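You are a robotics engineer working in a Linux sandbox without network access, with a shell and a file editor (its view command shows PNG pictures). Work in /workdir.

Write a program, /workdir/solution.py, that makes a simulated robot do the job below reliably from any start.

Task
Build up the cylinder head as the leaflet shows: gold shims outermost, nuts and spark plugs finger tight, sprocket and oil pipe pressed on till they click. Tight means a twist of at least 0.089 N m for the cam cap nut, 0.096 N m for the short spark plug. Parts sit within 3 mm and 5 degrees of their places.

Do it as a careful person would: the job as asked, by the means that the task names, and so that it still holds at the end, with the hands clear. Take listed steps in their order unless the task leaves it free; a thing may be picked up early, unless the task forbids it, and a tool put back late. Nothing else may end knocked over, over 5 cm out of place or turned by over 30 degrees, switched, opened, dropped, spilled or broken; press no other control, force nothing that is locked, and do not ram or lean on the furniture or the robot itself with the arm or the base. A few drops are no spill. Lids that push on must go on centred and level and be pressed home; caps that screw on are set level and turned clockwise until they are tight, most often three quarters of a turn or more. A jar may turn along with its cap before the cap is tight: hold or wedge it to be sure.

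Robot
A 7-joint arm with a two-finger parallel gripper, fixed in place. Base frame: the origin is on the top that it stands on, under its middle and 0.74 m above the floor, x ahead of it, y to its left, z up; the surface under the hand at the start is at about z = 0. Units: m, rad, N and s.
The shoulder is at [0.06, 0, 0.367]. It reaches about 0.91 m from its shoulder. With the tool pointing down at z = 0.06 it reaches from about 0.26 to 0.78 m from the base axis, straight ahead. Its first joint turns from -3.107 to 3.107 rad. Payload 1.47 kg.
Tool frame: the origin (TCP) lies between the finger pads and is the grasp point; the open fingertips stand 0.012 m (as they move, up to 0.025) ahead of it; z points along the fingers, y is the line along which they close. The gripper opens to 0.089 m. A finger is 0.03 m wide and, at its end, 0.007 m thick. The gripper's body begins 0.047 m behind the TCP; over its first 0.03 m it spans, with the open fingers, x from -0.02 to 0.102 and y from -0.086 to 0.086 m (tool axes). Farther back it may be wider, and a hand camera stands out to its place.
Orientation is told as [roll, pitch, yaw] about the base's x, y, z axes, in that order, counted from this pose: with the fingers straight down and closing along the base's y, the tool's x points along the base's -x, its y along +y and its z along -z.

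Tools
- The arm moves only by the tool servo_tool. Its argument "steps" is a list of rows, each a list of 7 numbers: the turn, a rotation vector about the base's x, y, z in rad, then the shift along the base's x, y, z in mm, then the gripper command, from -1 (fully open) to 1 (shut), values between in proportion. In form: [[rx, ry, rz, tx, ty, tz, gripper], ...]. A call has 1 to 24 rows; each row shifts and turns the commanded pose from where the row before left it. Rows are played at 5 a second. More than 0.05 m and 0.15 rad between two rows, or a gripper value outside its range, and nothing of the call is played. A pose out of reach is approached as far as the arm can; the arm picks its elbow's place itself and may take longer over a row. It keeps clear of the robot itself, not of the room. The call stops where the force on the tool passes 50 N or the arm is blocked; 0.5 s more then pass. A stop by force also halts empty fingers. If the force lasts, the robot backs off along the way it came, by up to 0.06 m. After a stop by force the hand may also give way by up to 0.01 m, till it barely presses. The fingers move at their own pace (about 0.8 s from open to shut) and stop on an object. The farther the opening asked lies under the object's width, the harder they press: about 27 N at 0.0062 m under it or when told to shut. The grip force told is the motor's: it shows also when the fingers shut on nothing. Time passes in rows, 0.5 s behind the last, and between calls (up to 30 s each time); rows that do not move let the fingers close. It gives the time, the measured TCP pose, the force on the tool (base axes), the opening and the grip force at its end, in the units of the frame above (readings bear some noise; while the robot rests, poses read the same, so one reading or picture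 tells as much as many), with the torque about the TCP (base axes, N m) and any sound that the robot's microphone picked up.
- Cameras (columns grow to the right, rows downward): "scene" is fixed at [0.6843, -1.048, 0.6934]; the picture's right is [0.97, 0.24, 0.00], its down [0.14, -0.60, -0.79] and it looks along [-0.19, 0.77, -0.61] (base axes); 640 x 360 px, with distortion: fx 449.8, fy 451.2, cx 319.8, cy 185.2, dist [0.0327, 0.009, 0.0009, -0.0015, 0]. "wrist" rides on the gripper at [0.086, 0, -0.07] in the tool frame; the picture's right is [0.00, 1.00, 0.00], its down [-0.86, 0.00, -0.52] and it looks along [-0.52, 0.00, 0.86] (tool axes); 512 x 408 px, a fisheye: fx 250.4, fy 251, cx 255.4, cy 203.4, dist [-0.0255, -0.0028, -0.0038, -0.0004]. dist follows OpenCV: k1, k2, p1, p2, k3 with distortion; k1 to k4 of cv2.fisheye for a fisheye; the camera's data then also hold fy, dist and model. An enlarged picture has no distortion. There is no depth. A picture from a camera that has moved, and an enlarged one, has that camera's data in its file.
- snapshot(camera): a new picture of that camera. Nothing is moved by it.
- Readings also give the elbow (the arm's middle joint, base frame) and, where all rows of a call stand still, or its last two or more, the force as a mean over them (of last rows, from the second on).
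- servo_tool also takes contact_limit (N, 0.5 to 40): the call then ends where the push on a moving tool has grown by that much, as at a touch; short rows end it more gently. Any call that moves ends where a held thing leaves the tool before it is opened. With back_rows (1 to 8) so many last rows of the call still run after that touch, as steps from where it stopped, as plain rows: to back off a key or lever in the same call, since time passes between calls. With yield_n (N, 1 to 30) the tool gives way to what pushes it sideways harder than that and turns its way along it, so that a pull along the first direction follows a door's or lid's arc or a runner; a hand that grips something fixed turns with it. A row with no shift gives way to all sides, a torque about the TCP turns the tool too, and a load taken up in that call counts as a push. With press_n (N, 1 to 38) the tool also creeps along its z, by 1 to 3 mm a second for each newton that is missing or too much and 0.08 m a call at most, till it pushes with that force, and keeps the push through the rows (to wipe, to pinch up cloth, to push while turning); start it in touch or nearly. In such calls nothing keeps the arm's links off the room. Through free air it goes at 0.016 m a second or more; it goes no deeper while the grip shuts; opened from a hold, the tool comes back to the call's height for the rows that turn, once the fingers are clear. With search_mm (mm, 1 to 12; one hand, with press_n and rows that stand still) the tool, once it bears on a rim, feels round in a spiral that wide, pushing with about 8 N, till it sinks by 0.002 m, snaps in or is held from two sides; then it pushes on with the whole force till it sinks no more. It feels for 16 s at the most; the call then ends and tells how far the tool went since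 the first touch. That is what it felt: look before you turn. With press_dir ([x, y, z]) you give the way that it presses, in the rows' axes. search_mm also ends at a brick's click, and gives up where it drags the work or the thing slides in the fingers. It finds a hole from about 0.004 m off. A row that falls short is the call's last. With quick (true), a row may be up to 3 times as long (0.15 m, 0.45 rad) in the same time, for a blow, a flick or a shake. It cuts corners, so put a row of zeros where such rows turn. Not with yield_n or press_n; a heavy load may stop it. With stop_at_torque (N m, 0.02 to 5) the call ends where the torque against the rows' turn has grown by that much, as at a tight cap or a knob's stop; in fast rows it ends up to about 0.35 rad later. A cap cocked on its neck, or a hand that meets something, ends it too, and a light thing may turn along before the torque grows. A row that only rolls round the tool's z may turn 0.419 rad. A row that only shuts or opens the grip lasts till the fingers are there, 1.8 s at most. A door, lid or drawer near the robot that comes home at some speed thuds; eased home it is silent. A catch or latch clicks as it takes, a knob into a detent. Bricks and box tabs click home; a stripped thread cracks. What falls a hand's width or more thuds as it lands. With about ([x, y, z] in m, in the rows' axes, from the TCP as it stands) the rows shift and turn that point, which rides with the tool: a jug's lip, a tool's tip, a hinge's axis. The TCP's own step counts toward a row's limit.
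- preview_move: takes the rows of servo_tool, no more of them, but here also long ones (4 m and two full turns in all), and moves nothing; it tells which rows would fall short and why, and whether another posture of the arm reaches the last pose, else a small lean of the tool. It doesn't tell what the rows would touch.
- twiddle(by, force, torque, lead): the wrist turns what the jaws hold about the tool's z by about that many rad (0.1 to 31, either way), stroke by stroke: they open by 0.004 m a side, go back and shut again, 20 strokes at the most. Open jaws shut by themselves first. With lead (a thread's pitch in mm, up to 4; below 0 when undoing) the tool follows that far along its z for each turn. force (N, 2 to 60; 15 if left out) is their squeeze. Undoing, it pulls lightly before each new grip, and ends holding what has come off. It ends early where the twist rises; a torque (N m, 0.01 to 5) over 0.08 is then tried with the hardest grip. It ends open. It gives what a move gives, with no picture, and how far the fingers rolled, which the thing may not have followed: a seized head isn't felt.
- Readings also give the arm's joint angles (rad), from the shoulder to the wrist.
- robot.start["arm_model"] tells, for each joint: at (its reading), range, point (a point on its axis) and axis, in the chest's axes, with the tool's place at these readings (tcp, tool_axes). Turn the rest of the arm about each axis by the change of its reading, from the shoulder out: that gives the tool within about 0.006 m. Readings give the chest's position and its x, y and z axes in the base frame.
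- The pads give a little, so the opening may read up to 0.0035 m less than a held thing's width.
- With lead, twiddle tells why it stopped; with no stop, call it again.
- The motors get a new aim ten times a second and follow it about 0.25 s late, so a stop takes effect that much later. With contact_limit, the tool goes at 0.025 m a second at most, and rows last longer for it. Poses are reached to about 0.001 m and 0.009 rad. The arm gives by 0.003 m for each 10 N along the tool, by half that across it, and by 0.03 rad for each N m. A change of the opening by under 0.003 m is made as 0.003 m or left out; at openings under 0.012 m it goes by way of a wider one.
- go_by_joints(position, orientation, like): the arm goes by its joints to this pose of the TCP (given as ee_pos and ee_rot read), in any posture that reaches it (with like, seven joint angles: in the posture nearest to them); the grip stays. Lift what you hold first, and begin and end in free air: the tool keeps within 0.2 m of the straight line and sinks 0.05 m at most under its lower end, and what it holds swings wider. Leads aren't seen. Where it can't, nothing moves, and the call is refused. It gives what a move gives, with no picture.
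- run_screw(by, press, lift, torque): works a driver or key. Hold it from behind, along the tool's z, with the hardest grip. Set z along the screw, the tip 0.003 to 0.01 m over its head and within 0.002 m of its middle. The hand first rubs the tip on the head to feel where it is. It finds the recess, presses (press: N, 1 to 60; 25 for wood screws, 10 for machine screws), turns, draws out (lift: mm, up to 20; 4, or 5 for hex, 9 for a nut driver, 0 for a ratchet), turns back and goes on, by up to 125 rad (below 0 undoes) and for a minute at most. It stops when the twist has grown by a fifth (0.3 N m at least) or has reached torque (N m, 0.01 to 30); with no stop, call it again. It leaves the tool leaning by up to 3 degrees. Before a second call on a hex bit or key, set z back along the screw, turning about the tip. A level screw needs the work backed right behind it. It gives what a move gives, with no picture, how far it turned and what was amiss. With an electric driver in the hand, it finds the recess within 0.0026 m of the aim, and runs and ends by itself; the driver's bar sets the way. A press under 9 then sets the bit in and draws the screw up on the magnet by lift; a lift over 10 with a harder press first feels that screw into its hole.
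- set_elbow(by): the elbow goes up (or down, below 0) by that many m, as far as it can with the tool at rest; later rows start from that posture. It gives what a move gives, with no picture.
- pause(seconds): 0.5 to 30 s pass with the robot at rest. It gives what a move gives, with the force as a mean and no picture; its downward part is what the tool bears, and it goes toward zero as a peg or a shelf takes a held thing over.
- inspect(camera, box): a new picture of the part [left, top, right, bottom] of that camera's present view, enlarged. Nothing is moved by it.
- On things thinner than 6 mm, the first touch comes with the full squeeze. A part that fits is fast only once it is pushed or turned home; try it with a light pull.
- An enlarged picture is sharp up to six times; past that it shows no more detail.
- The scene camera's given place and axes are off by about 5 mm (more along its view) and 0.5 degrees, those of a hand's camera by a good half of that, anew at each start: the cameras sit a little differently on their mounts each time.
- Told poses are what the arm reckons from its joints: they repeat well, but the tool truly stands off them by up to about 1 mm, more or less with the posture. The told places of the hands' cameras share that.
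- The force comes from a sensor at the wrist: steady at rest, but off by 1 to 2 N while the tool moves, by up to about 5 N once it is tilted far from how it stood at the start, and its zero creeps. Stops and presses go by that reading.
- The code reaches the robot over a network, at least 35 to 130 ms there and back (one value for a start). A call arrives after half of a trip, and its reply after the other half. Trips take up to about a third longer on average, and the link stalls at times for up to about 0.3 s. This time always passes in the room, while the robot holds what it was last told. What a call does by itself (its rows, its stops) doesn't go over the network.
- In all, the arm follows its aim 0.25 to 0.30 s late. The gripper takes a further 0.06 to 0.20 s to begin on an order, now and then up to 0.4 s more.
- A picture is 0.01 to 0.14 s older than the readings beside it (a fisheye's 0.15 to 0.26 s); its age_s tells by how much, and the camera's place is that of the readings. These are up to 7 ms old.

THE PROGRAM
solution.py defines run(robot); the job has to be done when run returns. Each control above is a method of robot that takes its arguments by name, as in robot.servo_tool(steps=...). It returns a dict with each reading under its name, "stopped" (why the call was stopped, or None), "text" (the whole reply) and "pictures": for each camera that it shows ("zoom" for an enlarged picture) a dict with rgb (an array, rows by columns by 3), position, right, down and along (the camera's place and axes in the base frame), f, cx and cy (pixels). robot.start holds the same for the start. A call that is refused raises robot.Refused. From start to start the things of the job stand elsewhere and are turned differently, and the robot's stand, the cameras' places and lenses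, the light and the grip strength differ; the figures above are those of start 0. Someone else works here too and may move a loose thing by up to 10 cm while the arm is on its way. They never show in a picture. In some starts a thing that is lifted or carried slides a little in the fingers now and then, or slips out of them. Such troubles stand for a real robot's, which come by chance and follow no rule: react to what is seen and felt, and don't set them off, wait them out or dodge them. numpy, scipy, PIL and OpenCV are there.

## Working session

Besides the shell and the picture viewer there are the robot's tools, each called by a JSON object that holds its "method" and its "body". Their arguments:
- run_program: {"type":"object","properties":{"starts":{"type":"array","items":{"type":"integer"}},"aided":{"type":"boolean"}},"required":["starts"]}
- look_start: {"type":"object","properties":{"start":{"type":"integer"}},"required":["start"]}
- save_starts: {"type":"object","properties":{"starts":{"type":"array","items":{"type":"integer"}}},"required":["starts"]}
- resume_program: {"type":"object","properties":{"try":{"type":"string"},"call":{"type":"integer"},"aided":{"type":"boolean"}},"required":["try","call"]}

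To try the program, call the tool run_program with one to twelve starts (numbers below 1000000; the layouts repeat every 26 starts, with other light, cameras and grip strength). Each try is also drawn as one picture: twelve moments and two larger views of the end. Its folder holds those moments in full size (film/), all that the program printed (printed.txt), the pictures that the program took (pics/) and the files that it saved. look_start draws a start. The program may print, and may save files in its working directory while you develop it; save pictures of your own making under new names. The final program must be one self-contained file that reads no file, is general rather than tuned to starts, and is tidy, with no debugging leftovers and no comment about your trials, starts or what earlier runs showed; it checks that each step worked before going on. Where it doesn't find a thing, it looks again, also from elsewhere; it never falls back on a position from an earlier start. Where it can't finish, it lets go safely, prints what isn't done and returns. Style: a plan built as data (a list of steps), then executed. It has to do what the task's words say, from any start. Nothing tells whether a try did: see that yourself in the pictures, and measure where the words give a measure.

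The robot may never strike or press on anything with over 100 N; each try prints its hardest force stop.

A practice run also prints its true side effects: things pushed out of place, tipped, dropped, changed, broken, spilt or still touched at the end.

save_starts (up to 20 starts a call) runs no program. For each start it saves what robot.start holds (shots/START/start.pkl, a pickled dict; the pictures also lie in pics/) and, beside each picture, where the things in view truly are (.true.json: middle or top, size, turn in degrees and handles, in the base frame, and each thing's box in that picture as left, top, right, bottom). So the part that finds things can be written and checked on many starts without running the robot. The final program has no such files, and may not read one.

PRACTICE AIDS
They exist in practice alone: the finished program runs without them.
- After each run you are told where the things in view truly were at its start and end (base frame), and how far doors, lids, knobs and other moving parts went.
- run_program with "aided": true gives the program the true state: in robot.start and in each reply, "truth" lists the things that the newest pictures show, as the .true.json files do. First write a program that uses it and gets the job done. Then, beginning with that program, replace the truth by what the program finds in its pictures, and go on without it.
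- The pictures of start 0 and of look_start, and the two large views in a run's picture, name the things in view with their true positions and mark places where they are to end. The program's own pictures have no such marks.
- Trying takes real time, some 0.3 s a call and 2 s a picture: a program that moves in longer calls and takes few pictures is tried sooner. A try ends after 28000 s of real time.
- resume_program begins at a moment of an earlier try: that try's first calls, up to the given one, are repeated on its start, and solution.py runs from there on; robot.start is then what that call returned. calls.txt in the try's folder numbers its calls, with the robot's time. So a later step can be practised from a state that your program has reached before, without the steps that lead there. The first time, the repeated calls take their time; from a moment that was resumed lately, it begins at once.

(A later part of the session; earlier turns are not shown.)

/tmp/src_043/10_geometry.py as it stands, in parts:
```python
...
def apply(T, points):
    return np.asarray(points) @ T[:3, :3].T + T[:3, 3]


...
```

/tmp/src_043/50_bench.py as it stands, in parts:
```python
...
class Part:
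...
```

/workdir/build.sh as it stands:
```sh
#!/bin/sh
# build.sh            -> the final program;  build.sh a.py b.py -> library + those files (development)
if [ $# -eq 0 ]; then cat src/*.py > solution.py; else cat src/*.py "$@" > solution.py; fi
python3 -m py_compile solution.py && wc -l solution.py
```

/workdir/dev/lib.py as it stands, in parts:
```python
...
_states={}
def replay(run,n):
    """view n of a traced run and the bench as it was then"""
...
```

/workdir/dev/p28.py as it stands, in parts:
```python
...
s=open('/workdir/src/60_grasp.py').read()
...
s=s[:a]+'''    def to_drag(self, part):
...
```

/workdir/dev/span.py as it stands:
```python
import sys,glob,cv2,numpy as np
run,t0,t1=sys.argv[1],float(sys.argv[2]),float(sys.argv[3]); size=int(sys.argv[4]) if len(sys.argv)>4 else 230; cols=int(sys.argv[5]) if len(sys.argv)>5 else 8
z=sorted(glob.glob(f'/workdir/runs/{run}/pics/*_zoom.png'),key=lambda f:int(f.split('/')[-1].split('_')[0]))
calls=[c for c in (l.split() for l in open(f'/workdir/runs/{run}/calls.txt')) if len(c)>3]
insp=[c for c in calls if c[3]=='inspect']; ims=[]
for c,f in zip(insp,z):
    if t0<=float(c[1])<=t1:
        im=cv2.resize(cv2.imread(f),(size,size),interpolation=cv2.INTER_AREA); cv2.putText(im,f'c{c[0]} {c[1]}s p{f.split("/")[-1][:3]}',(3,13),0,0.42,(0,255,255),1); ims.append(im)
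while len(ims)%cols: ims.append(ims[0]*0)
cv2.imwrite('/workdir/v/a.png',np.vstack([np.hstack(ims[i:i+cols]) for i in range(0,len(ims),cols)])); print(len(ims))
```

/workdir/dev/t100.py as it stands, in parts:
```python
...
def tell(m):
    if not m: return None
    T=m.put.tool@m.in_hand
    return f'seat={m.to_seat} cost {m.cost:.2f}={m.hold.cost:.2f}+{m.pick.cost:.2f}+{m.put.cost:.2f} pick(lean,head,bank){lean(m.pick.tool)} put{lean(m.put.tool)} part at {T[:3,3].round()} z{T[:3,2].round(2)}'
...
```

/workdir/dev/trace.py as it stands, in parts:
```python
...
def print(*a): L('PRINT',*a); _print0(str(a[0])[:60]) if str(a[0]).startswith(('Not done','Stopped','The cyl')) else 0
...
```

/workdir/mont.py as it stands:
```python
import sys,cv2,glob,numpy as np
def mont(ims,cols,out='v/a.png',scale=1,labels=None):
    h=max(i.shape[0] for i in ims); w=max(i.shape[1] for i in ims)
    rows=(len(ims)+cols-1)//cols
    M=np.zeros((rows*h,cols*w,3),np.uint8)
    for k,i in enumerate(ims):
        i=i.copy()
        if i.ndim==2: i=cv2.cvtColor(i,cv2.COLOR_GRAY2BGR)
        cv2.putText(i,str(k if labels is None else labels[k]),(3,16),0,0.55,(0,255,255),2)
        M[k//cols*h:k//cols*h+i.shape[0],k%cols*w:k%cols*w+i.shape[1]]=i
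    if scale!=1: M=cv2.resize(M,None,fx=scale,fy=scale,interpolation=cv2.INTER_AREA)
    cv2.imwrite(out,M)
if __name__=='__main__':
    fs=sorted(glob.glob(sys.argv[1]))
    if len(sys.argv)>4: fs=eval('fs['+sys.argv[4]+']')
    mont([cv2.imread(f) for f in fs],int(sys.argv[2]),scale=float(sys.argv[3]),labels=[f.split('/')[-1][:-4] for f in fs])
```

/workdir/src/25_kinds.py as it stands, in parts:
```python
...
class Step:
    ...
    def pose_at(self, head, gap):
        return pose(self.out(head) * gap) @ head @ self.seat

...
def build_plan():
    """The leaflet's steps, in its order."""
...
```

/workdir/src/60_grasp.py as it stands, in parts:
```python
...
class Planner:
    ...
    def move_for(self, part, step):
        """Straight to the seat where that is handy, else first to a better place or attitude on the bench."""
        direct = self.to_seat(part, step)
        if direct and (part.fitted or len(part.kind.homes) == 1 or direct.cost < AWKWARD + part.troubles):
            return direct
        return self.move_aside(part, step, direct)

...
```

{"method": "run_program", "body": {"starts": [178,8], "aided": true}}

```text
start 178: the program ran to its end; ended at 187 s after 106 calls; force stops 0; side effects: none; picture: runs/047_start178/film.png
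truly, at the start (base frame, m): bucket tappet middle [0.421, 0.242, 0.027], turned 57.0 degrees; gold valve shim middle [0.535, 0.075, 0.025], turned 90.0 degrees; bucket tappet middle [0.613, 0.006, 0.014], turned 0.0 degrees; blue valve shim middle [0.535, 0.122, 0.025], turned 90.0 degrees; bucket tappet middle [0.626, 0.269, 0.027], turned 126.0 degrees; blue valve shim middle [0.535, 0.216, 0.025], turned 90.0 degrees; bucket tappet middle [0.356, 0.255, 0.027], turned 36.0 degrees; gold valve shim middle [0.535, 0.169, 0.025], turned 90.0 degrees; twin camshaft middle [0.377, 0.399, 0.075], turned -84.0 degrees; cam bearing cap middle [0.367, 0.097, 0.025], turned 138.0 degrees; cam bearing cap middle [0.343, 0.175, 0.025], turned 167.0 degrees; thrust spacer middle [0.505, 0.605, 0.035], turned -180.0 degrees; cam cap nut middle [0.445, 0.082, 0.022], turned 76.0 degrees; cam cap nut middle [0.471, 0.041, 0.022], turned -41.0 degrees; cam cap nut middle [0.347, 0.418, 0.022], turned 92.0 degrees; cam cap nut middle [0.437, 0.342, 0.022], turned 154.0 degrees
truly, at the end (base frame, m): bucket tappet middle [0.421, 0.242, 0.027], turned 57.0 degrees; gold valve shim middle [0.535, 0.075, 0.025], turned 90.0 degrees; bucket tappet middle [0.613, 0.006, 0.014], turned 0.0 degrees; blue valve shim middle [0.535, 0.122, 0.025], turned 90.0 degrees; bucket tappet middle [0.626, 0.269, 0.027], turned 126.0 degrees; blue valve shim middle [0.535, 0.216, 0.025], turned 90.0 degrees; bucket tappet middle [0.356, 0.255, 0.027], turned 36.0 degrees; gold valve shim middle [0.535, 0.169, 0.025], turned 90.0 degrees; twin camshaft middle [0.377, 0.399, 0.075], turned -71.0 degrees; cam bearing cap middle [0.367, 0.097, 0.025], turned 138.0 degrees; cam bearing cap middle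 [0.343, 0.175, 0.025], turned 167.0 degrees; thrust spacer middle [0.411, 0.171, 0.02], turned -135.0 degrees; cam cap nut middle [0.445, 0.082, 0.022], turned 76.0 degrees; cam cap nut middle [0.471, 0.041, 0.022], turned -41.0 degrees; cam cap nut middle [0.437, 0.342, 0.022], turned 154.0 degrees; cam sprocket middle [0.505, 0.67, 0.048], turned 0.0 degrees

start 8: the program ran to its end; ended at 188 s after 105 calls; force stops 0; side effects: none; picture: runs/047_start8/film.png
truly, at the start (base frame, m): bucket tappet middle [0.648, -0.184, 0.027], turned -144.0 degrees; gold valve shim middle [0.75, -0.064, 0.025], turned 135.0 degrees; bucket tappet middle [0.71, 0.165, 0.013], turned -133.0 degrees; blue valve shim middle [0.716, -0.03, 0.025], turned 135.0 degrees; bucket tappet middle [0.809, 0.066, 0.013], turned 131.0 degrees; blue valve shim middle [0.65, 0.036, 0.025], turned 135.0 degrees; bucket tappet middle [0.626, 0.242, 0.014], turned 137.0 degrees; gold valve shim middle [0.683, 0.003, 0.025], turned 135.0 degrees; twin camshaft middle [0.409, 0.053, 0.075], turned -28.0 degrees; cam bearing cap middle [0.53, -0.096, 0.025], turned -34.0 degrees; cam bearing cap middle [0.51, -0.019, 0.025], turned -44.0 degrees; thrust spacer middle [0.354, 0.29, 0.035], turned -135.0 degrees; cam cap nut middle [0.697, -0.146, 0.022], turned 63.0 degrees; cam cap nut middle [0.769, -0.127, 0.007], turned 39.0 degrees; cam cap nut middle [0.614, -0.109, 0.022], turned -36.0 degrees; cam cap nut middle [0.38, 0.116, 0.022], turned 4.0 degrees
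truly, at the end (base frame, m): bucket tappet middle [0.648, -0.184, 0.027], turned -144.0 degrees; gold valve shim middle [0.75, -0.064, 0.025], turned 135.0 degrees; bucket tappet middle [0.71, 0.165, 0.013], turned -133.0 degrees; blue valve shim middle [0.716, -0.03, 0.025], turned 135.0 degrees; bucket tappet middle [0.809, 0.066, 0.013], turned 131.0 degrees; blue valve shim middle [0.65, 0.036, 0.025], turned 135.0 degrees; bucket tappet middle [0.626, 0.242, 0.014], turned 137.0 degrees; gold valve shim middle [0.683, 0.003, 0.025], turned 135.0 degrees; twin camshaft middle [0.409, 0.053, 0.075], turned -54.0 degrees; cam bearing cap middle [0.53, -0.096, 0.025], turned -34.0 degrees; cam bearing cap middle [0.51, -0.019, 0.025], turned -44.0 degrees; thrust spacer middle [0.161, 0.373, 0.005], turned 31.0 degrees; cam cap nut middle [0.697, -0.146, 0.022], turned 63.0 degrees; cam cap nut middle [0.769, -0.127, 0.007], turned 39.0 degrees; cam cap nut middle [0.614, -0.109, 0.022], turned -36.0 degrees; cam cap nut middle [0.38, 0.116, 0.022], turned 4.0 degrees
```

```bash
cd /workdir && ./build.sh; cat /tmp/a.txt; for r in runs/047_*; do echo == $r; grep -A8 "Traceback" $r/log.txt | cut -c1-200; grep "RIM\|PRINT\|left the" $r/log.txt | cut -c1-200; done
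```

```text
2368 solution.py
import 97
survey 350 20
== runs/047_start178
  98.7 RIM flat? (518.8,-39.6,5.0) z1.00
  98.7 RIM plan cost 8.0 z1.00
 127.7 RIM stands? True (412.4,170.4,20.0) (412.1,170.3,20.2) z1.00
 157.6 RIM flat? (410.8,169.2,20.2) z1.00
 157.6 RIM plan cost 8.0 z1.00
 186.5 RIM stands? True (411.6,170.3,20.0) (411.0,170.7,20.1) z1.00
== runs/047_start8
 100.2 RIM flat? (319.8,467.5,4.8) z1.00
 100.2 RIM plan cost 8.1 z1.00
 130.8 RIM stands? True (182.1,394.4,5.0) (182.0,394.1,4.9) z1.00
 160.8 RIM flat? (161.7,372.4,5.0) z1.00
 160.8 RIM plan cost 8.0 z1.00
 188.3 RIM stands? True (160.9,372.1,5.0) (160.7,372.3,5.1) z1.00
```

{"method": "run_program", "body": {"starts": [178,8], "aided": true}}

```text
start 178: the program ran to its end; ended at 132 s after 71 calls; force stops 0; side effects: none; picture: runs/048_start178/film.png
truly, at the start (base frame, m): bucket tappet middle [0.421, 0.242, 0.027], turned 57.0 degrees; gold valve shim middle [0.535, 0.075, 0.025], turned 90.0 degrees; bucket tappet middle [0.613, 0.006, 0.014], turned 0.0 degrees; blue valve shim middle [0.535, 0.122, 0.025], turned 90.0 degrees; bucket tappet middle [0.626, 0.269, 0.027], turned 126.0 degrees; blue valve shim middle [0.535, 0.216, 0.025], turned 90.0 degrees; bucket tappet middle [0.356, 0.255, 0.027], turned 36.0 degrees; gold valve shim middle [0.535, 0.169, 0.025], turned 90.0 degrees; twin camshaft middle [0.377, 0.399, 0.075], turned -84.0 degrees; cam bearing cap middle [0.367, 0.097, 0.025], turned 138.0 degrees; cam bearing cap middle [0.343, 0.175, 0.025], turned 167.0 degrees; thrust spacer middle [0.505, 0.605, 0.035], turned -180.0 degrees; cam cap nut middle [0.445, 0.082, 0.022], turned 76.0 degrees; cam cap nut middle [0.471, 0.041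, 0.022], turned -41.0 degrees; cam cap nut middle [0.347, 0.418, 0.022], turned 92.0 degrees; cam cap nut middle [0.437, 0.342, 0.022], turned 154.0 degrees
truly, at the end (base frame, m): bucket tappet middle [0.421, 0.242, 0.027], turned 57.0 degrees; gold valve shim middle [0.535, 0.075, 0.025], turned 90.0 degrees; bucket tappet middle [0.613, 0.006, 0.014], turned 0.0 degrees; blue valve shim middle [0.535, 0.122, 0.025], turned 90.0 degrees; bucket tappet middle [0.626, 0.269, 0.027], turned 126.0 degrees; blue valve shim middle [0.535, 0.216, 0.025], turned 90.0 degrees; bucket tappet middle [0.356, 0.255, 0.027], turned 36.0 degrees; gold valve shim middle [0.535, 0.169, 0.025], turned 90.0 degrees; twin camshaft middle [0.377, 0.399, 0.075], turned -76.0 degrees; cam bearing cap middle [0.367, 0.097, 0.025], turned 138.0 degrees; cam bearing cap middle [0.343, 0.175, 0.025], turned 167.0 degrees; thrust spacer middle [0.413, 0.175, 0.029], turned 120.0 degrees; cam cap nut middle [0.445, 0.082, 0.022], turned 76.0 degrees; cam cap nut middle [0.471, 0.041, 0.022], turned -41.0 degrees; cam cap nut middle [0.437, 0.342, 0.022], turned 154.0 degrees; cam sprocket middle [0.505, 0.67, 0.048], turned 0.0 degrees

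start 8: the program ran to its end; ended at 141 s after 76 calls; force stops 0; side effects: none; picture: runs/048_start8/film.png
truly, at the start (base frame, m): bucket tappet middle [0.648, -0.184, 0.027], turned -144.0 degrees; gold valve shim middle [0.75, -0.064, 0.025], turned 135.0 degrees; bucket tappet middle [0.71, 0.165, 0.013], turned -133.0 degrees; blue valve shim middle [0.716, -0.03, 0.025], turned 135.0 degrees; bucket tappet middle [0.809, 0.066, 0.013], turned 131.0 degrees; blue valve shim middle [0.65, 0.036, 0.025], turned 135.0 degrees; bucket tappet middle [0.626, 0.242, 0.014], turned 137.0 degrees; gold valve shim middle [0.683, 0.003, 0.025], turned 135.0 degrees; twin camshaft middle [0.409, 0.053, 0.075], turned -28.0 degrees; cam bearing cap middle [0.53, -0.096, 0.025], turned -34.0 degrees; cam bearing cap middle [0.51, -0.019, 0.025], turned -44.0 degrees; thrust spacer middle [0.354, 0.29, 0.035], turned -135.0 degrees; cam cap nut middle [0.697, -0.146, 0.022], turned 63.0 degrees; cam cap nut middle [0.769, -0.127, 0.007], turned 39.0 degrees; cam cap nut middle [0.614, -0.109, 0.022], turned -36.0 degrees; cam cap nut middle [0.38, 0.116, 0.022], turned 4.0 degrees
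truly, at the end (base frame, m): bucket tappet middle [0.648, -0.184, 0.027], turned -144.0 degrees; gold valve shim middle [0.75, -0.064, 0.025], turned 135.0 degrees; bucket tappet middle [0.71, 0.165, 0.013], turned -133.0 degrees; blue valve shim middle [0.716, -0.03, 0.025], turned 135.0 degrees; bucket tappet middle [0.809, 0.066, 0.013], turned 131.0 degrees; blue valve shim middle [0.65, 0.036, 0.025], turned 135.0 degrees; bucket tappet middle [0.626, 0.242, 0.014], turned 137.0 degrees; gold valve shim middle [0.683, 0.003, 0.025], turned 135.0 degrees; twin camshaft middle [0.409, 0.053, 0.075], turned -30.0 degrees; cam bearing cap middle [0.53, -0.096, 0.025], turned -34.0 degrees; cam bearing cap middle [0.51, -0.019, 0.025], turned -44.0 degrees; thrust spacer middle [0.195, 0.407, 0.014], turned 165.0 degrees; cam cap nut middle [0.697, -0.146, 0.022], turned 63.0 degrees; cam cap nut middle [0.769, -0.127, 0.007], turned 39.0 degrees; cam cap nut middle [0.614, -0.109, 0.022], turned -36.0 degrees; cam cap nut middle [0.38, 0.116, 0.022], turned 4.0 degrees
```

```bash
cd /workdir && ./build.sh; for r in runs/048_*; do echo == $r; grep -A8 "Traceback" $r/log.txt | cut -c1-200; grep "RIM\|PRINT\|left the" $r/log.txt | cut -c1-200; done; diff /tmp/solution_043.py solution.py
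```

```text
2368 solution.py
== runs/048_start178
 101.5 RIM flat? (519.4,-38.3,4.9) z1.00
 101.5 RIM plan cost 3.4 z0.17
 132.1 RIM stands? True (413.1,169.7,29.0) (412.9,175.7,29.0) z0.00
== runs/048_start8
 104.0 RIM flat? (308.3,455.2,5.0) z1.00
 104.0 RIM plan cost 3.3 z0.17
 140.9 RIM stands? True (193.1,405.1,14.0) (196.1,407.0,14.0) z-0.00
302a303
>     leans: tuple = (0, 10, 20, 28)  # by how many degrees it may be let go leaning without toppling
354,355c355,356
<     Kind("spacer", SPACER, 1, [((0, 0, 0), EY, 28, 0), ((0, 0, 2), EY, 28, 0.5)], ROUND, ((UPRIGHT, [0]), (ALONG_X, headings(180, 15))),
<          flip=INVERTED, homes=(shift(225.2, 3.6, 35) @ ALONG_X,)),
---
>     Kind("spacer", SPACER, 1, [((0, 0, z), EY, 28, abs(z) / 4) for z in (0, 2, -2)], ROUND, ((UPRIGHT, [0]), (ALONG_X, headings(180, 15))),
>          flip=INVERTED, leans=(0, 10), homes=(shift(225.2, 3.6, 35) @ ALONG_X,)),
2018c2019
<             for left in np.radians((0, 10, 20, 28)) if abs(y) < 0.05 else ():
---
>             for left in np.radians(kind.leans) if abs(y) < 0.05 else ():
```

```bash
cd /workdir && for r in runs/0{3,4}*_start*; do tail -1 $r/calls.txt | awk -v r=$r '$2>1300{printf "%d ", $2}'; done | tr ' ' '\n' | sort -n | tr '\n' ' '; echo
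for b in 039 040 042 043 045; do echo "$b: $(for r in runs/${b}_start*; do echo -n "$(tail -1 $r/calls.txt | awk '{printf "%d",$2}')s@$(date -r $r/calls.txt +%H:%M) "; done)"; done
cd dev && cat > t105.py <<'E'
from lib import *
import lib,os
from t100 import tell
for r in sys.argv[1:]:
    b=replay(r,20)[1]; lib._states.clear(); plan=build_plan(); step=plan[15]; K=step.kind; b.held=None
    b.parts=[Part(s.kind,s.pose_at(b.head,0),True) for s in plan[:15]]+[Part(s.kind,b.head@s.kind.homes[0],looks=1) for s in plan[15:] if len(s.kind.homes)==1]
    m=Planner(b).move_for(b.parts[15],step); print(r,'pinch z %.1f'%apply(m.hold.tool,(0,0,20))[2],tell(m)[:75],flush=True)
E
(timeout 25 python3 t105.py 042_start124 042_start128 042_start130 042_start131 046_start8 046_start4 &); timeout 25 python3 t105.py 042_start133 042_start140 042_start146 042_start149 046_start178 040_start110
```

```text
1329 1334 1449 1554 1560 1567 1572 1580 1589 1598 1613 1628 1647 1647 1660 1663 1673 1689 1703 1706 1707 1722 1730 1731 1735 1739 1741 1743 1744 1750 1756 1787 1788 1788 1798 1814 1817 1829 1840 1844 1845 1868 1873 1876 1900 1927 1929 1964 1971 2001 2029 2060 2117 2130 2247 2379 
039: 847s@00:00 985s@00:00 844s@00:00 977s@00:00 1060s@00:00 1203s@00:00 960s@00:00 1052s@00:00 
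040: 2247s@00:00 2060s@00:00 1868s@00:00 1580s@00:00 1040s@00:00 1750s@00:00 1929s@00:00 
042: 1647s@00:00 1663s@00:00 1647s@00:00 1840s@00:00 1560s@00:00 1787s@00:00 1628s@00:00 1572s@00:00 
043: 1741s@00:00 1788s@00:00 1689s@00:00 1730s@00:00 1927s@00:00 1788s@00:00 1739s@00:00 1756s@00:00 
045: 2379s@00:00 1971s@00:00 1703s@00:00 1722s@00:00 1798s@00:00 1817s@00:00 1964s@00:00 2001s@00:00 
042_start124 pinch z 11.0 seat=True cost 0.93=0.42+0.01+0.49 pick(lean,head,bank)(0, 45, 0) put(0, 22
042_start133 pinch z 11.0 seat=True cost 0.85=0.42+0.12+0.31 pick(lean,head,bank)(0, 90, 0) put(0, -9
042_start128 pinch z 11.0 seat=True cost 0.85=0.42+0.10+0.32 pick(lean,head,bank)(0, 90, 0) put(0, -9
042_start140 pinch z 11.0 seat=True cost 0.85=0.42+0.10+0.32 pick(lean,head,bank)(0, 135, 0) put(0, -
042_start146 pinch z 11.0 seat=True cost 0.96=0.42+0.01+0.53 pick(lean,head,bank)(0, 90, 0) put(0, -9
042_start130 pinch z 11.0 seat=True cost 0.85=0.42+0.12+0.31 pick(lean,head,bank)(0, 90, 0) put(0, 27
042_start149 pinch z 11.0 seat=True cost 1.11=0.42+0.18+0.51 pick(lean,head,bank)(0, 90, 0) put(0, -9
```

```bash
cd /workdir && pkill -f t105.py; ./build.sh && cat src/*.py | cmp - solution.py && grep -c "development" solution.py; cp solution.py /tmp/solution_049.py
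```

```text
2368 solution.py
0
```

{"method": "run_program", "body": {"starts": [182,183,185,192,198,201,202,204,205], "aided": false}}

```text
start 182: the program ran to its end; ended at 1020 s after 596 calls; force stops 0; side effects: none; picture: runs/049_start182/film.png
truly, at the start (base frame, m): bucket tappet middle [0.363, -0.364, 0.027], turned 53.0 degrees; gold valve shim middle [0.485, -0.575, 0.025], turned 90.0 degrees; bucket tappet middle [0.399, -0.431, 0.027], turned -159.0 degrees; blue valve shim middle [0.485, -0.528, 0.025], turned 90.0 degrees; bucket tappet middle [0.6, -0.578, 0.012], turned -180.0 degrees; blue valve shim middle [0.485, -0.434, 0.025], turned 90.0 degrees; bucket tappet middle [0.599, -0.196, 0.012], turned -115.0 degrees; gold valve shim middle [0.485, -0.481, 0.025], turned 90.0 degrees; twin camshaft middle [0.327, -0.251, 0.075], turned -109.0 degrees; cam bearing cap middle [0.32, -0.576, 0.025], turned 58.0 degrees; cam bearing cap middle [0.444, -0.474, 0.025], turned -1.0 degrees; thrust spacer middle [0.455, -0.045, 0.035], turned -180.0 degrees; cam cap nut middle [0.403, -0.584, 0.022], turned 7.0 degrees; cam cap nut middle [0.448, -0.53, 0.022], turned 177.0 degrees; cam cap nut middle [0.36, -0.309, 0.022], turned -101.0 degrees; cam cap nut middle [0.523, -0.399, 0.022], turned -141.0 degrees
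truly, at the end (base frame, m): bucket tappet middle [0.458, -0.292, 0.075], turned -16.0 degrees; gold valve shim middle [0.458, -0.347, 0.088], turned 60.0 degrees; bucket tappet middle [0.458, -0.248, 0.075], turned 167.0 degrees; blue valve shim middle [0.458, -0.291, 0.088], turned 45.0 degrees; bucket tappet middle [0.458, -0.192, 0.075], turned -74.0 degrees; blue valve shim middle [0.459, -0.247, 0.088], turned 44.0 degrees; bucket tappet middle [0.458, -0.348, 0.075], turned 174.0 degrees; gold valve shim middle [0.507, -0.344, 0.071], turned 150.0 degrees; twin camshaft middle [0.327, -0.251, 0.075], turned -95.0 degrees; cam bearing cap middle [0.32, -0.576, 0.025], turned 58.0 degrees; cam bearing cap middle [0.444, -0.474, 0.025], turned -1.0 degrees; thrust spacer middle [0.455, -0.045, 0.035], turned 0.0 degrees; cam cap nut middle [0.403, -0.584, 0.022], turned 7.0 degrees; cam cap nut middle [0.448, -0.53, 0.022], turned 177.0 degrees; cam cap nut middle [0.36, -0.309, 0.022], turned -101.0 degrees; cam cap nut middle [0.523, -0.399, 0.022], turned -141.0 degrees
gold shim at (78, 0): it slipped out of the fingers
gold shim at (78, 0): it is not as it was
gold shim at (78, 0): the fingers did not get it
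gold shim at (78, 0): the fingers did not get it
gold shim at (78, 0): the fingers did not get it
gold shim at (78, 0): it slipped out of the fingers
gold shim at (78, 0): the fingers did not get it
gold shim at (78, 0): the fingers did not get it
gold shim at (78, 0): there is no way to take or move the gold shim
Stopped: no gold shim was found.
Not done: gold shim at (78, 0); camshaft at (0, 0); cap at (-50, 0); cap at (50, 0); nut at (-50, -23); nut at (-50, 23); nut at (50, -23); nut at (50, 23); spacer at (108, 0); sprocket at (122, 0); oil pipe at (0, 35); plug at (-50, -64); plug at (50, -64)

start 183: the program ran to its end; ended at 1910 s after 748 calls; force stops 0; side effects: none; picture: runs/049_start183/film.png
truly, at the start (base frame, m): bucket tappet middle [0.395, -0.503, 0.027], turned -99.0 degrees; gold valve shim middle [0.485, -0.575, 0.025], turned 90.0 degrees; bucket tappet middle [0.369, -0.332, 0.027], turned 49.0 degrees; blue valve shim middle [0.485, -0.528, 0.025], turned 90.0 degrees; bucket tappet middle [0.299, -0.379, 0.027], turned -2.0 degrees; blue valve shim middle [0.485, -0.434, 0.025], turned 90.0 degrees; bucket tappet middle [0.583, -0.269, 0.027], turned 125.0 degrees; gold valve shim middle [0.485, -0.481, 0.025], turned 90.0 degrees; twin camshaft middle [0.327, -0.251, 0.075], turned -79.0 degrees; cam bearing cap middle [0.44, -0.428, 0.025], turned -4.0 degrees; cam bearing cap middle [0.313, -0.45, 0.025], turned 8.0 degrees; thrust spacer middle [0.455, -0.045, 0.035], turned -180.0 degrees; cam cap nut middle [0.399, -0.621, 0.007], turned -153.0 degrees; cam cap nut middle [0.438, -0.604, 0.022], turned -146.0 degrees; cam cap nut middle [0.365, -0.402, 0.022], turned 87.0 degrees; cam cap nut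 middle [0.593, -0.15, 0.007], turned 89.0 degrees
truly, at the end (base frame, m): bucket tappet middle [0.458, -0.192, 0.075], turned -131.0 degrees; gold valve shim middle [0.459, -0.348, 0.088], turned 61.0 degrees; bucket tappet middle [0.458, -0.348, 0.075], turned 3.0 degrees; bucket tappet middle [0.458, -0.248, 0.075], turned 24.0 degrees; blue valve shim middle [0.458, -0.248, 0.088], turned -90.0 degrees; bucket tappet middle [0.458, -0.292, 0.075], turned 64.0 degrees; twin camshaft middle [0.458, -0.252, 0.103], turned -180.0 degrees; cam bearing cap middle [0.458, -0.221, 0.112], turned 90.0 degrees; cam bearing cap middle [0.458, -0.32, 0.112], turned -91.0 degrees; thrust spacer middle [0.458, -0.161, 0.102], turned -180.0 degrees; cam cap nut middle [0.435, -0.22, 0.125], turned 27.0 degrees; cam cap nut middle [0.481, -0.32, 0.125], turned -48.0 degrees; cam cap nut middle [0.435, -0.32, 0.125], turned 118.0 degrees; cam cap nut middle [0.481, -0.22, 0.125], turned 73.0 degrees; cam sprocket middle [0.458, -0.148, 0.103], turned -180.0 degrees; copper oil pipe middle [0.423, -0.27, 0.095], turned 90.0 degrees
blue shim at (-22, 0): it slipped out of the fingers
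blue shim at (-22, 0): it is not on its seat
blue shim at (-22, 0): the fingers met something
blue shim at (22, 0): it has slid in the fingers
nut at (50, 23): it does not catch the thread
The cylinder head is built up.

start 185: the program ran to its end; ended at 1580 s after 639 calls; force stops 0; side effects: none; picture: runs/049_start185/film.png
truly, at the start (base frame, m): bucket tappet middle [0.357, -0.443, 0.027], turned 150.0 degrees; gold valve shim middle [0.485, -0.575, 0.025], turned 90.0 degrees; bucket tappet middle [0.347, -0.636, 0.013], turned 180.0 degrees; blue valve shim middle [0.485, -0.528, 0.025], turned 90.0 degrees; bucket tappet middle [0.605, -0.289, 0.012], turned -154.0 degrees; blue valve shim middle [0.485, -0.434, 0.025], turned 90.0 degrees; bucket tappet middle [0.364, -0.325, 0.027], turned 75.0 degrees; gold valve shim middle [0.485, -0.481, 0.025], turned 90.0 degrees; twin camshaft middle [0.327, -0.251, 0.075], turned -77.0 degrees; cam bearing cap middle [0.605, -0.533, 0.017], turned 38.0 degrees; cam bearing cap middle [0.6, -0.397, 0.02], turned -111.0 degrees; thrust spacer middle [0.455, -0.045, 0.035], turned -180.0 degrees; cam cap nut middle [0.388, -0.602, 0.022], turned 44.0 degrees; cam cap nut middle [0.404, -0.546, 0.022], turned 57.0 degrees; cam cap nut middle [0.572, -0.224, 0.022], turned 95.0 degrees; cam cap nut middle [0.291, -0.12, 0.022], turned -38.0 degrees
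truly, at the end (base frame, m): bucket tappet middle [0.458, -0.248, 0.075], turned 119.0 degrees; bucket tappet middle [0.458, -0.192, 0.075], turned -71.0 degrees; bucket tappet middle [0.458, -0.348, 0.075], turned 112.0 degrees; bucket tappet middle [0.458, -0.292, 0.075], turned -178.0 degrees; twin camshaft middle [0.458, -0.252, 0.103], turned -179.0 degrees; cam bearing cap middle [0.458, -0.32, 0.112], turned -90.0 degrees; cam bearing cap middle [0.457, -0.22, 0.112], turned -90.0 degrees; thrust spacer middle [0.458, -0.162, 0.102], turned -180.0 degrees; cam cap nut middle [0.481, -0.32, 0.125], turned 132.0 degrees; cam cap nut middle [0.435, -0.32, 0.125], turned 112.0 degrees; cam cap nut middle [0.435, -0.22, 0.125], turned 134.0 degrees; cam cap nut middle [0.481, -0.22, 0.125], turned 13.0 degrees; cam sprocket middle [0.458, -0.149, 0.103], turned -175.0 degrees; copper oil pipe middle [0.36, -0.011, 0.058], turned 89.0 degrees; short spark plug middle [0.557, -0.131, 0.025], turned 138.0 degrees; short spark plug middle [0.497, -0.056, 0.025], turned 163.0 degrees
plug at (-50, -64): it is not as it was
oil pipe at (0, 35): it does not go in
Stopped: no oil pipe was found.
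Not done: oil pipe at (0, 35); plug at (-50, -64); plug at (50, -64)

start 192: the program ran to its end; ended at 1866 s after 725 calls; force stops 0; side effects: none; picture: runs/049_start192/film.png
truly, at the start (base frame, m): bucket tappet middle [0.738, 0.128, 0.013], turned 141.0 degrees; gold valve shim middle [0.75, -0.064, 0.025], turned 135.0 degrees; bucket tappet middle [0.827, -0.056, 0.012], turned -104.0 degrees; blue valve shim middle [0.716, -0.03, 0.025], turned 135.0 degrees; bucket tappet middle [0.491, 0.037, 0.027], turned -135.0 degrees; blue valve shim middle [0.65, 0.036, 0.025], turned 135.0 degrees; bucket tappet middle [0.533, 0.281, 0.027], turned -85.0 degrees; gold valve shim middle [0.683, 0.003, 0.025], turned 135.0 degrees; twin camshaft middle [0.409, 0.053, 0.075], turned -53.0 degrees; cam bearing cap middle [0.633, -0.145, 0.025], turned 135.0 degrees; cam bearing cap middle [0.554, -0.143, 0.025], turned -115.0 degrees; thrust spacer middle [0.354, 0.29, 0.035], turned -135.0 degrees; cam cap nut middle [0.727, -0.088, 0.022], turned 32.0 degrees; cam cap nut middle [0.692, -0.076, 0.022], turned -56.0 degrees; cam cap nut middle [0.771, 0.053, 0.022], turned -2.0 degrees; cam cap nut middle [0.569, -0.197, 0.007], turned -165.0 degrees
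truly, at the end (base frame, m): bucket tappet middle [0.459, 0.188, 0.075], turned -83.0 degrees; bucket tappet middle [0.499, 0.148, 0.075], turned -108.0 degrees; bucket tappet middle [0.57, 0.078, 0.075], turned 143.0 degrees; bucket tappet middle [0.53, 0.117, 0.075], turned -178.0 degrees; twin camshaft middle [0.502, 0.145, 0.103], turned 45.0 degrees; cam bearing cap middle [0.549, 0.097, 0.112], turned 135.0 degrees; cam bearing cap middle [0.478, 0.168, 0.112], turned 135.0 degrees; thrust spacer middle [0.438, 0.209, 0.102], turned 45.0 degrees; cam cap nut middle [0.566, 0.114, 0.125], turned 178.0 degrees; cam cap nut middle [0.533, 0.081, 0.125], turned 28.0 degrees; cam cap nut middle [0.495, 0.184, 0.125], turned 72.0 degrees; cam cap nut middle [0.463, 0.152, 0.125], turned -17.0 degrees; cam sprocket middle [0.429, 0.218, 0.103], turned -135.0 degrees; copper oil pipe middle [0.49, 0.108, 0.095], turned -46.0 degrees; short spark plug middle [0.524, 0.213, 0.085], turned -103.0 degrees; short spark plug middle [0.595, 0.143, 0.085], turned -23.0 degrees
nut at (50, 23): it does not catch the thread
plug at (50, -64): the fingers met something
The cylinder head is built up.

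start 198: the program ran to its end; ended at 396 s after 225 calls; force stops 0; side effects: none; picture: runs/049_start198/film.png
truly, at the start (base frame, m): bucket tappet middle [0.447, 0.122, 0.027], turned 180.0 degrees; gold valve shim middle [0.385, 0.075, 0.025], turned 90.0 degrees; bucket tappet middle [0.195, 0.062, 0.027], turned -64.0 degrees; blue valve shim middle [0.385, 0.122, 0.025], turned 90.0 degrees; bucket tappet middle [0.513, 0.37, 0.013], turned 91.0 degrees; blue valve shim middle [0.385, 0.216, 0.025], turned 90.0 degrees; bucket tappet middle [0.328, 0.199, 0.027], turned -16.0 degrees; gold valve shim middle [0.385, 0.169, 0.025], turned 90.0 degrees; twin camshaft middle [0.227, 0.399, 0.075], turned -179.0 degrees; cam bearing cap middle [0.254, 0.21, 0.025], turned 77.0 degrees; cam bearing cap middle [0.25, 0.491, 0.025], turned 0.0 degrees; thrust spacer middle [0.355, 0.605, 0.035], turned -180.0 degrees; cam cap nut middle [0.279, 0.105, 0.022], turned -163.0 degrees; cam cap nut middle [0.261, 0.072, 0.022], turned 57.0 degrees; cam cap nut middle [0.472, 0.287, 0.022], turned 142.0 degrees; cam cap nut middle [0.279, 0.307, 0.022], turned -99.0 degrees
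truly, at the end (base frame, m): bucket tappet middle [0.439, 0.198, 0.027], turned 176.0 degrees; gold valve shim middle [0.385, 0.075, 0.025], turned 90.0 degrees; bucket tappet middle [0.357, 0.358, 0.075], turned -173.0 degrees; blue valve shim middle [0.385, 0.122, 0.025], turned 90.0 degrees; bucket tappet middle [0.441, 0.198, 0.051], turned 143.0 degrees; blue valve shim middle [0.385, 0.216, 0.025], turned 90.0 degrees; bucket tappet middle [0.357, 0.302, 0.075], turned -122.0 degrees; gold valve shim middle [0.385, 0.169, 0.025], turned 90.0 degrees; twin camshaft middle [0.227, 0.399, 0.075], turned 0.0 degrees; cam bearing cap middle [0.254, 0.21, 0.025], turned 77.0 degrees; cam bearing cap middle [0.25, 0.491, 0.025], turned 0.0 degrees; thrust spacer middle [0.355, 0.605, 0.035], turned 0.0 degrees; cam cap nut middle [0.279, 0.105, 0.022], turned -163.0 degrees; cam cap nut middle [0.261, 0.072, 0.022], turned 57.0 degrees; cam cap nut middle [0.472, 0.287, 0.022], turned 142.0 degrees; cam cap nut middle [0.279, 0.307, 0.022], turned -99.0 degrees
tappet at (-78, 0): the fingers did not get it
Stopped: no tappet was found.
Not done: tappet at (22, 0); tappet at (78, 0); gold shim at (-78, 0); blue shim at (-22, 0); blue shim at (22, 0); gold shim at (78, 0); camshaft at (0, 0); cap at (-50, 0); cap at (50, 0); nut at (-50, -23); nut at (-50, 23); nut at (50, -23); nut at (50, 23); spacer at (108, 0); sprocket at (122, 0); oil pipe at (0, 35); plug at (-50, -64); plug at (50, -64)

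start 201: the program ran to its end; ended at 1578 s after 564 calls; force stops 0; side effects: none; picture: runs/049_start201/film.png
truly, at the start (base frame, m): bucket tappet middle [0.317, 0.25, 0.027], turned -110.0 degrees; gold valve shim middle [0.435, 0.075, 0.025], turned 90.0 degrees; bucket tappet middle [0.528, 0.28, 0.027], turned 141.0 degrees; blue valve shim middle [0.435, 0.122, 0.025], turned 90.0 degrees; bucket tappet middle [0.555, 0.211, 0.012], turned -60.0 degrees; blue valve shim middle [0.435, 0.216, 0.025], turned 90.0 degrees; bucket tappet middle [0.257, 0.233, 0.027], turned 134.0 degrees; gold valve shim middle [0.435, 0.169, 0.025], turned 90.0 degrees; twin camshaft middle [0.277, 0.399, 0.075], turned -73.0 degrees; cam bearing cap middle [0.216, 0.049, 0.019], turned -79.0 degrees; cam bearing cap middle [0.325, 0.166, 0.025], turned -103.0 degrees; thrust spacer middle [0.405, 0.605, 0.035], turned -180.0 degrees; cam cap nut middle [0.324, 0.09, 0.022], turned -91.0 degrees; cam cap nut middle [0.374, 0.041, 0.022], turned 71.0 degrees; cam cap nut middle [0.518, 0.431, 0.022], turned 146.0 degrees; cam cap nut middle [0.534, 0.32, 0.022], turned -108.0 degrees
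truly, at the end (base frame, m): bucket tappet middle [0.408, 0.458, 0.075], turned -110.0 degrees; gold valve shim middle [0.408, 0.303, 0.088], turned 163.0 degrees; bucket tappet middle [0.408, 0.302, 0.075], turned -159.0 degrees; bucket tappet middle [0.408, 0.402, 0.075], turned -142.0 degrees; bucket tappet middle [0.408, 0.358, 0.075], turned 179.0 degrees; twin camshaft middle [0.408, 0.398, 0.103], turned 0.0 degrees; cam bearing cap middle [0.408, 0.43, 0.112], turned -90.0 degrees; cam bearing cap middle [0.407, 0.33, 0.112], turned -90.0 degrees; thrust spacer middle [0.408, 0.488, 0.102], turned 0.0 degrees; cam cap nut middle [0.431, 0.33, 0.125], turned 28.0 degrees; cam cap nut middle [0.431, 0.43, 0.125], turned -150.0 degrees; cam cap nut middle [0.385, 0.43, 0.125], turned -78.0 degrees; cam cap nut middle [0.385, 0.33, 0.125], turned 27.0 degrees; cam sprocket middle [0.408, 0.501, 0.103], turned -179.0 degrees; copper oil pipe middle [0.373, 0.38, 0.095], turned 90.0 degrees; short spark plug middle [0.472, 0.43, 0.085], turned -127.0 degrees
The cylinder head is built up.

start 202: the program ran to its end; ended at 1707 s after 659 calls; force stops 0; side effects: none; picture: runs/049_start202/film.png
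truly, at the start (base frame, m): bucket tappet middle [0.562, -0.217, 0.012], turned -95.0 degrees; gold valve shim middle [0.361, -0.255, 0.025], turned 45.0 degrees; bucket tappet middle [0.637, -0.167, 0.013], turned -133.0 degrees; blue valve shim middle [0.394, -0.221, 0.025], turned 45.0 degrees; bucket tappet middle [0.38, -0.059, 0.027], turned 168.0 degrees; blue valve shim middle [0.46, -0.155, 0.025], turned 45.0 degrees; bucket tappet middle [0.3, -0.072, 0.027], turned 137.0 degrees; gold valve shim middle [0.427, -0.188, 0.025], turned 45.0 degrees; twin camshaft middle [0.478, 0.086, 0.075], turned -128.0 degrees; cam bearing cap middle [0.447, -0.343, 0.009], turned 124.0 degrees; cam bearing cap middle [0.402, -0.1, 0.025], turned 131.0 degrees; thrust spacer middle [0.714, 0.141, 0.035], turned 135.0 degrees; cam cap nut middle [0.275, -0.243, 0.007], turned 1.0 degrees; cam cap nut middle [0.329, -0.2, 0.022], turned -17.0 degrees; cam cap nut middle [0.476, -0.111, 0.022], turned 121.0 degrees; cam cap nut middle [0.554, 0.109, 0.022], turned -39.0 degrees
truly, at the end (base frame, m): bucket tappet middle [0.573, -0.004, 0.075], turned -173.0 degrees; gold valve shim middle [0.502, -0.076, 0.088], turned 135.0 degrees; bucket tappet middle [0.541, -0.035, 0.075], turned -165.0 degrees; bucket tappet middle [0.502, -0.075, 0.075], turned -159.0 degrees; twin camshaft middle [0.57, -0.007, 0.103], turned -45.0 degrees; cam bearing cap middle [0.592, 0.016, 0.112], turned -135.0 degrees; cam bearing cap middle [0.521, -0.055, 0.112], turned -135.0 degrees; thrust spacer middle [0.634, 0.057, 0.102], turned -45.0 degrees; cam cap nut middle [0.576, 0.032, 0.125], turned 26.0 degrees; cam cap nut middle [0.538, -0.071, 0.125], turned -1.0 degrees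; cam cap nut middle [0.609, 0.0, 0.125], turned -16.0 degrees; cam cap nut middle [0.506, -0.039, 0.125], turned -106.0 degrees; cam sprocket middle [0.643, 0.066, 0.103], turned 136.0 degrees; copper oil pipe middle [0.532, 0.005, 0.095], turned 45.0 degrees; short spark plug middle [0.638, -0.029, 0.085], turned -172.0 degrees; short spark plug middle [0.567, -0.1, 0.085], turned 139.0 degrees
nut at (50, 23): it is not as it was
The cylinder head is built up.

start 204: the program ran to its end; ended at 1694 s after 631 calls; force stops 0; side effects: none; picture: runs/049_start204/film.png
truly, at the start (base frame, m): bucket tappet middle [0.421, 0.242, 0.027], turned 57.0 degrees; gold valve shim middle [0.535, 0.075, 0.025], turned 90.0 degrees; bucket tappet middle [0.613, 0.006, 0.014], turned 0.0 degrees; blue valve shim middle [0.535, 0.122, 0.025], turned 90.0 degrees; bucket tappet middle [0.626, 0.269, 0.027], turned 126.0 degrees; blue valve shim middle [0.535, 0.216, 0.025], turned 90.0 degrees; bucket tappet middle [0.356, 0.255, 0.027], turned 36.0 degrees; gold valve shim middle [0.535, 0.169, 0.025], turned 90.0 degrees; twin camshaft middle [0.377, 0.399, 0.075], turned -84.0 degrees; cam bearing cap middle [0.367, 0.097, 0.025], turned 138.0 degrees; cam bearing cap middle [0.343, 0.175, 0.025], turned 167.0 degrees; thrust spacer middle [0.505, 0.605, 0.035], turned -180.0 degrees; cam cap nut middle [0.445, 0.082, 0.022], turned 76.0 degrees; cam cap nut middle [0.471, 0.041, 0.022], turned -41.0 degrees; cam cap nut middle [0.347, 0.418, 0.022], turned 92.0 degrees; cam cap nut middle [0.437, 0.342, 0.022], turned 154.0 degrees
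truly, at the end (base frame, m): bucket tappet middle [0.508, 0.358, 0.075], turned 135.0 degrees; bucket tappet middle [0.508, 0.458, 0.075], turned -102.0 degrees; blue valve shim middle [0.508, 0.359, 0.088], turned 164.0 degrees; bucket tappet middle [0.508, 0.402, 0.075], turned -144.0 degrees; blue valve shim middle [0.508, 0.403, 0.088], turned 136.0 degrees; gold valve shim middle [0.508, 0.459, 0.088], turned 163.0 degrees; twin camshaft middle [0.508, 0.398, 0.103], turned 0.0 degrees; cam bearing cap middle [0.508, 0.33, 0.112], turned -90.0 degrees; cam bearing cap middle [0.508, 0.431, 0.112], turned -90.0 degrees; thrust spacer middle [0.508, 0.489, 0.102], turned 0.0 degrees; cam cap nut middle [0.531, 0.33, 0.125], turned 75.0 degrees; cam cap nut middle [0.531, 0.43, 0.125], turned -33.0 degrees; cam cap nut middle [0.485, 0.43, 0.125], turned 88.0 degrees; cam sprocket middle [0.508, 0.501, 0.103], turned 0.0 degrees; copper oil pipe middle [0.473, 0.38, 0.095], turned 90.0 degrees; short spark plug middle [0.572, 0.43, 0.085], turned -142.0 degrees
plug at (-50, -64): it slipped out of the fingers
The cylinder head is built up.

start 205: the program ran to its end; ended at 1719 s after 679 calls; force stops 0; side effects: none; picture: runs/049_start205/film.png
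truly, at the start (base frame, m): bucket tappet middle [0.489, -0.061, 0.027], turned -135.0 degrees; gold valve shim middle [0.396, -0.219, 0.025], turned 45.0 degrees; bucket tappet middle [0.517, -0.221, 0.027], turned 131.0 degrees; blue valve shim middle [0.429, -0.186, 0.025], turned 45.0 degrees; bucket tappet middle [0.668, -0.072, 0.027], turned 134.0 degrees; blue valve shim middle [0.496, -0.12, 0.025], turned 45.0 degrees; bucket tappet middle [0.618, -0.179, 0.013], turned -135.0 degrees; gold valve shim middle [0.462, -0.153, 0.025], turned 45.0 degrees; twin camshaft middle [0.513, 0.121, 0.075], turned -102.0 degrees; cam bearing cap middle [0.385, 0.036, 0.025], turned -90.0 degrees; cam bearing cap middle [0.242, -0.084, 0.02], turned -167.0 degrees; thrust spacer middle [0.75, 0.177, 0.035], turned 135.0 degrees; cam cap nut middle [0.367, -0.152, 0.022], turned 133.0 degrees; cam cap nut middle [0.296, -0.202, 0.007], turned -27.0 degrees; cam cap nut middle [0.422, 0.087, 0.022], turned -2.0 degrees; cam cap nut middle [0.383, -0.061, 0.022], turned 63.0 degrees
truly, at the end (base frame, m): bucket tappet middle [0.577, 0.0, 0.075], turned 46.0 degrees; gold valve shim middle [0.537, -0.04, 0.088], turned 118.0 degrees; bucket tappet middle [0.537, -0.04, 0.075], turned -157.0 degrees; bucket tappet middle [0.647, 0.07, 0.075], turned 166.0 degrees; bucket tappet middle [0.608, 0.031, 0.075], turned -38.0 degrees; twin camshaft middle [0.605, 0.028, 0.103], turned 135.0 degrees; cam bearing cap middle [0.556, -0.02, 0.112], turned -135.0 degrees; cam bearing cap middle [0.627, 0.05, 0.112], turned 45.0 degrees; thrust spacer middle [0.669, 0.092, 0.102], turned 135.0 degrees; cam cap nut middle [0.644, 0.034, 0.125], turned 164.0 degrees; cam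 cap nut middle [0.573, -0.037, 0.125], turned 161.0 degrees; cam cap nut middle [0.541, -0.004, 0.125], turned 43.0 degrees; cam cap nut middle [0.611, 0.067, 0.125], turned 163.0 degrees; cam sprocket middle [0.678, 0.1, 0.103], turned -46.0 degrees; copper oil pipe middle [0.568, 0.04, 0.095], turned 45.0 degrees; short spark plug middle [0.673, 0.005, 0.085], turned -173.0 degrees
cap at (50, 0): it has slid in the fingers
The cylinder head is built up.
```

```bash
cd /workdir && cmp solution.py runs/049_start183/solution.py && echo "solution.py = run 049 file"; python3 dev/span.py 049_start198 40 400 170 11 && cp v/a.png v/f198.png; awk '$4=="twiddle"{t=$2} END{print t}' runs/049_start185/calls.txt; python3 dev/span.py 049_start185 1255 1580 170 11 && cp v/a.png v/f185.png; python3 dev/span.py 049_start182 270 1020 130 15 && cp v/a.png v/f182.png
```

```text
solution.py = run 049 file
77
1162.8
66
165
```

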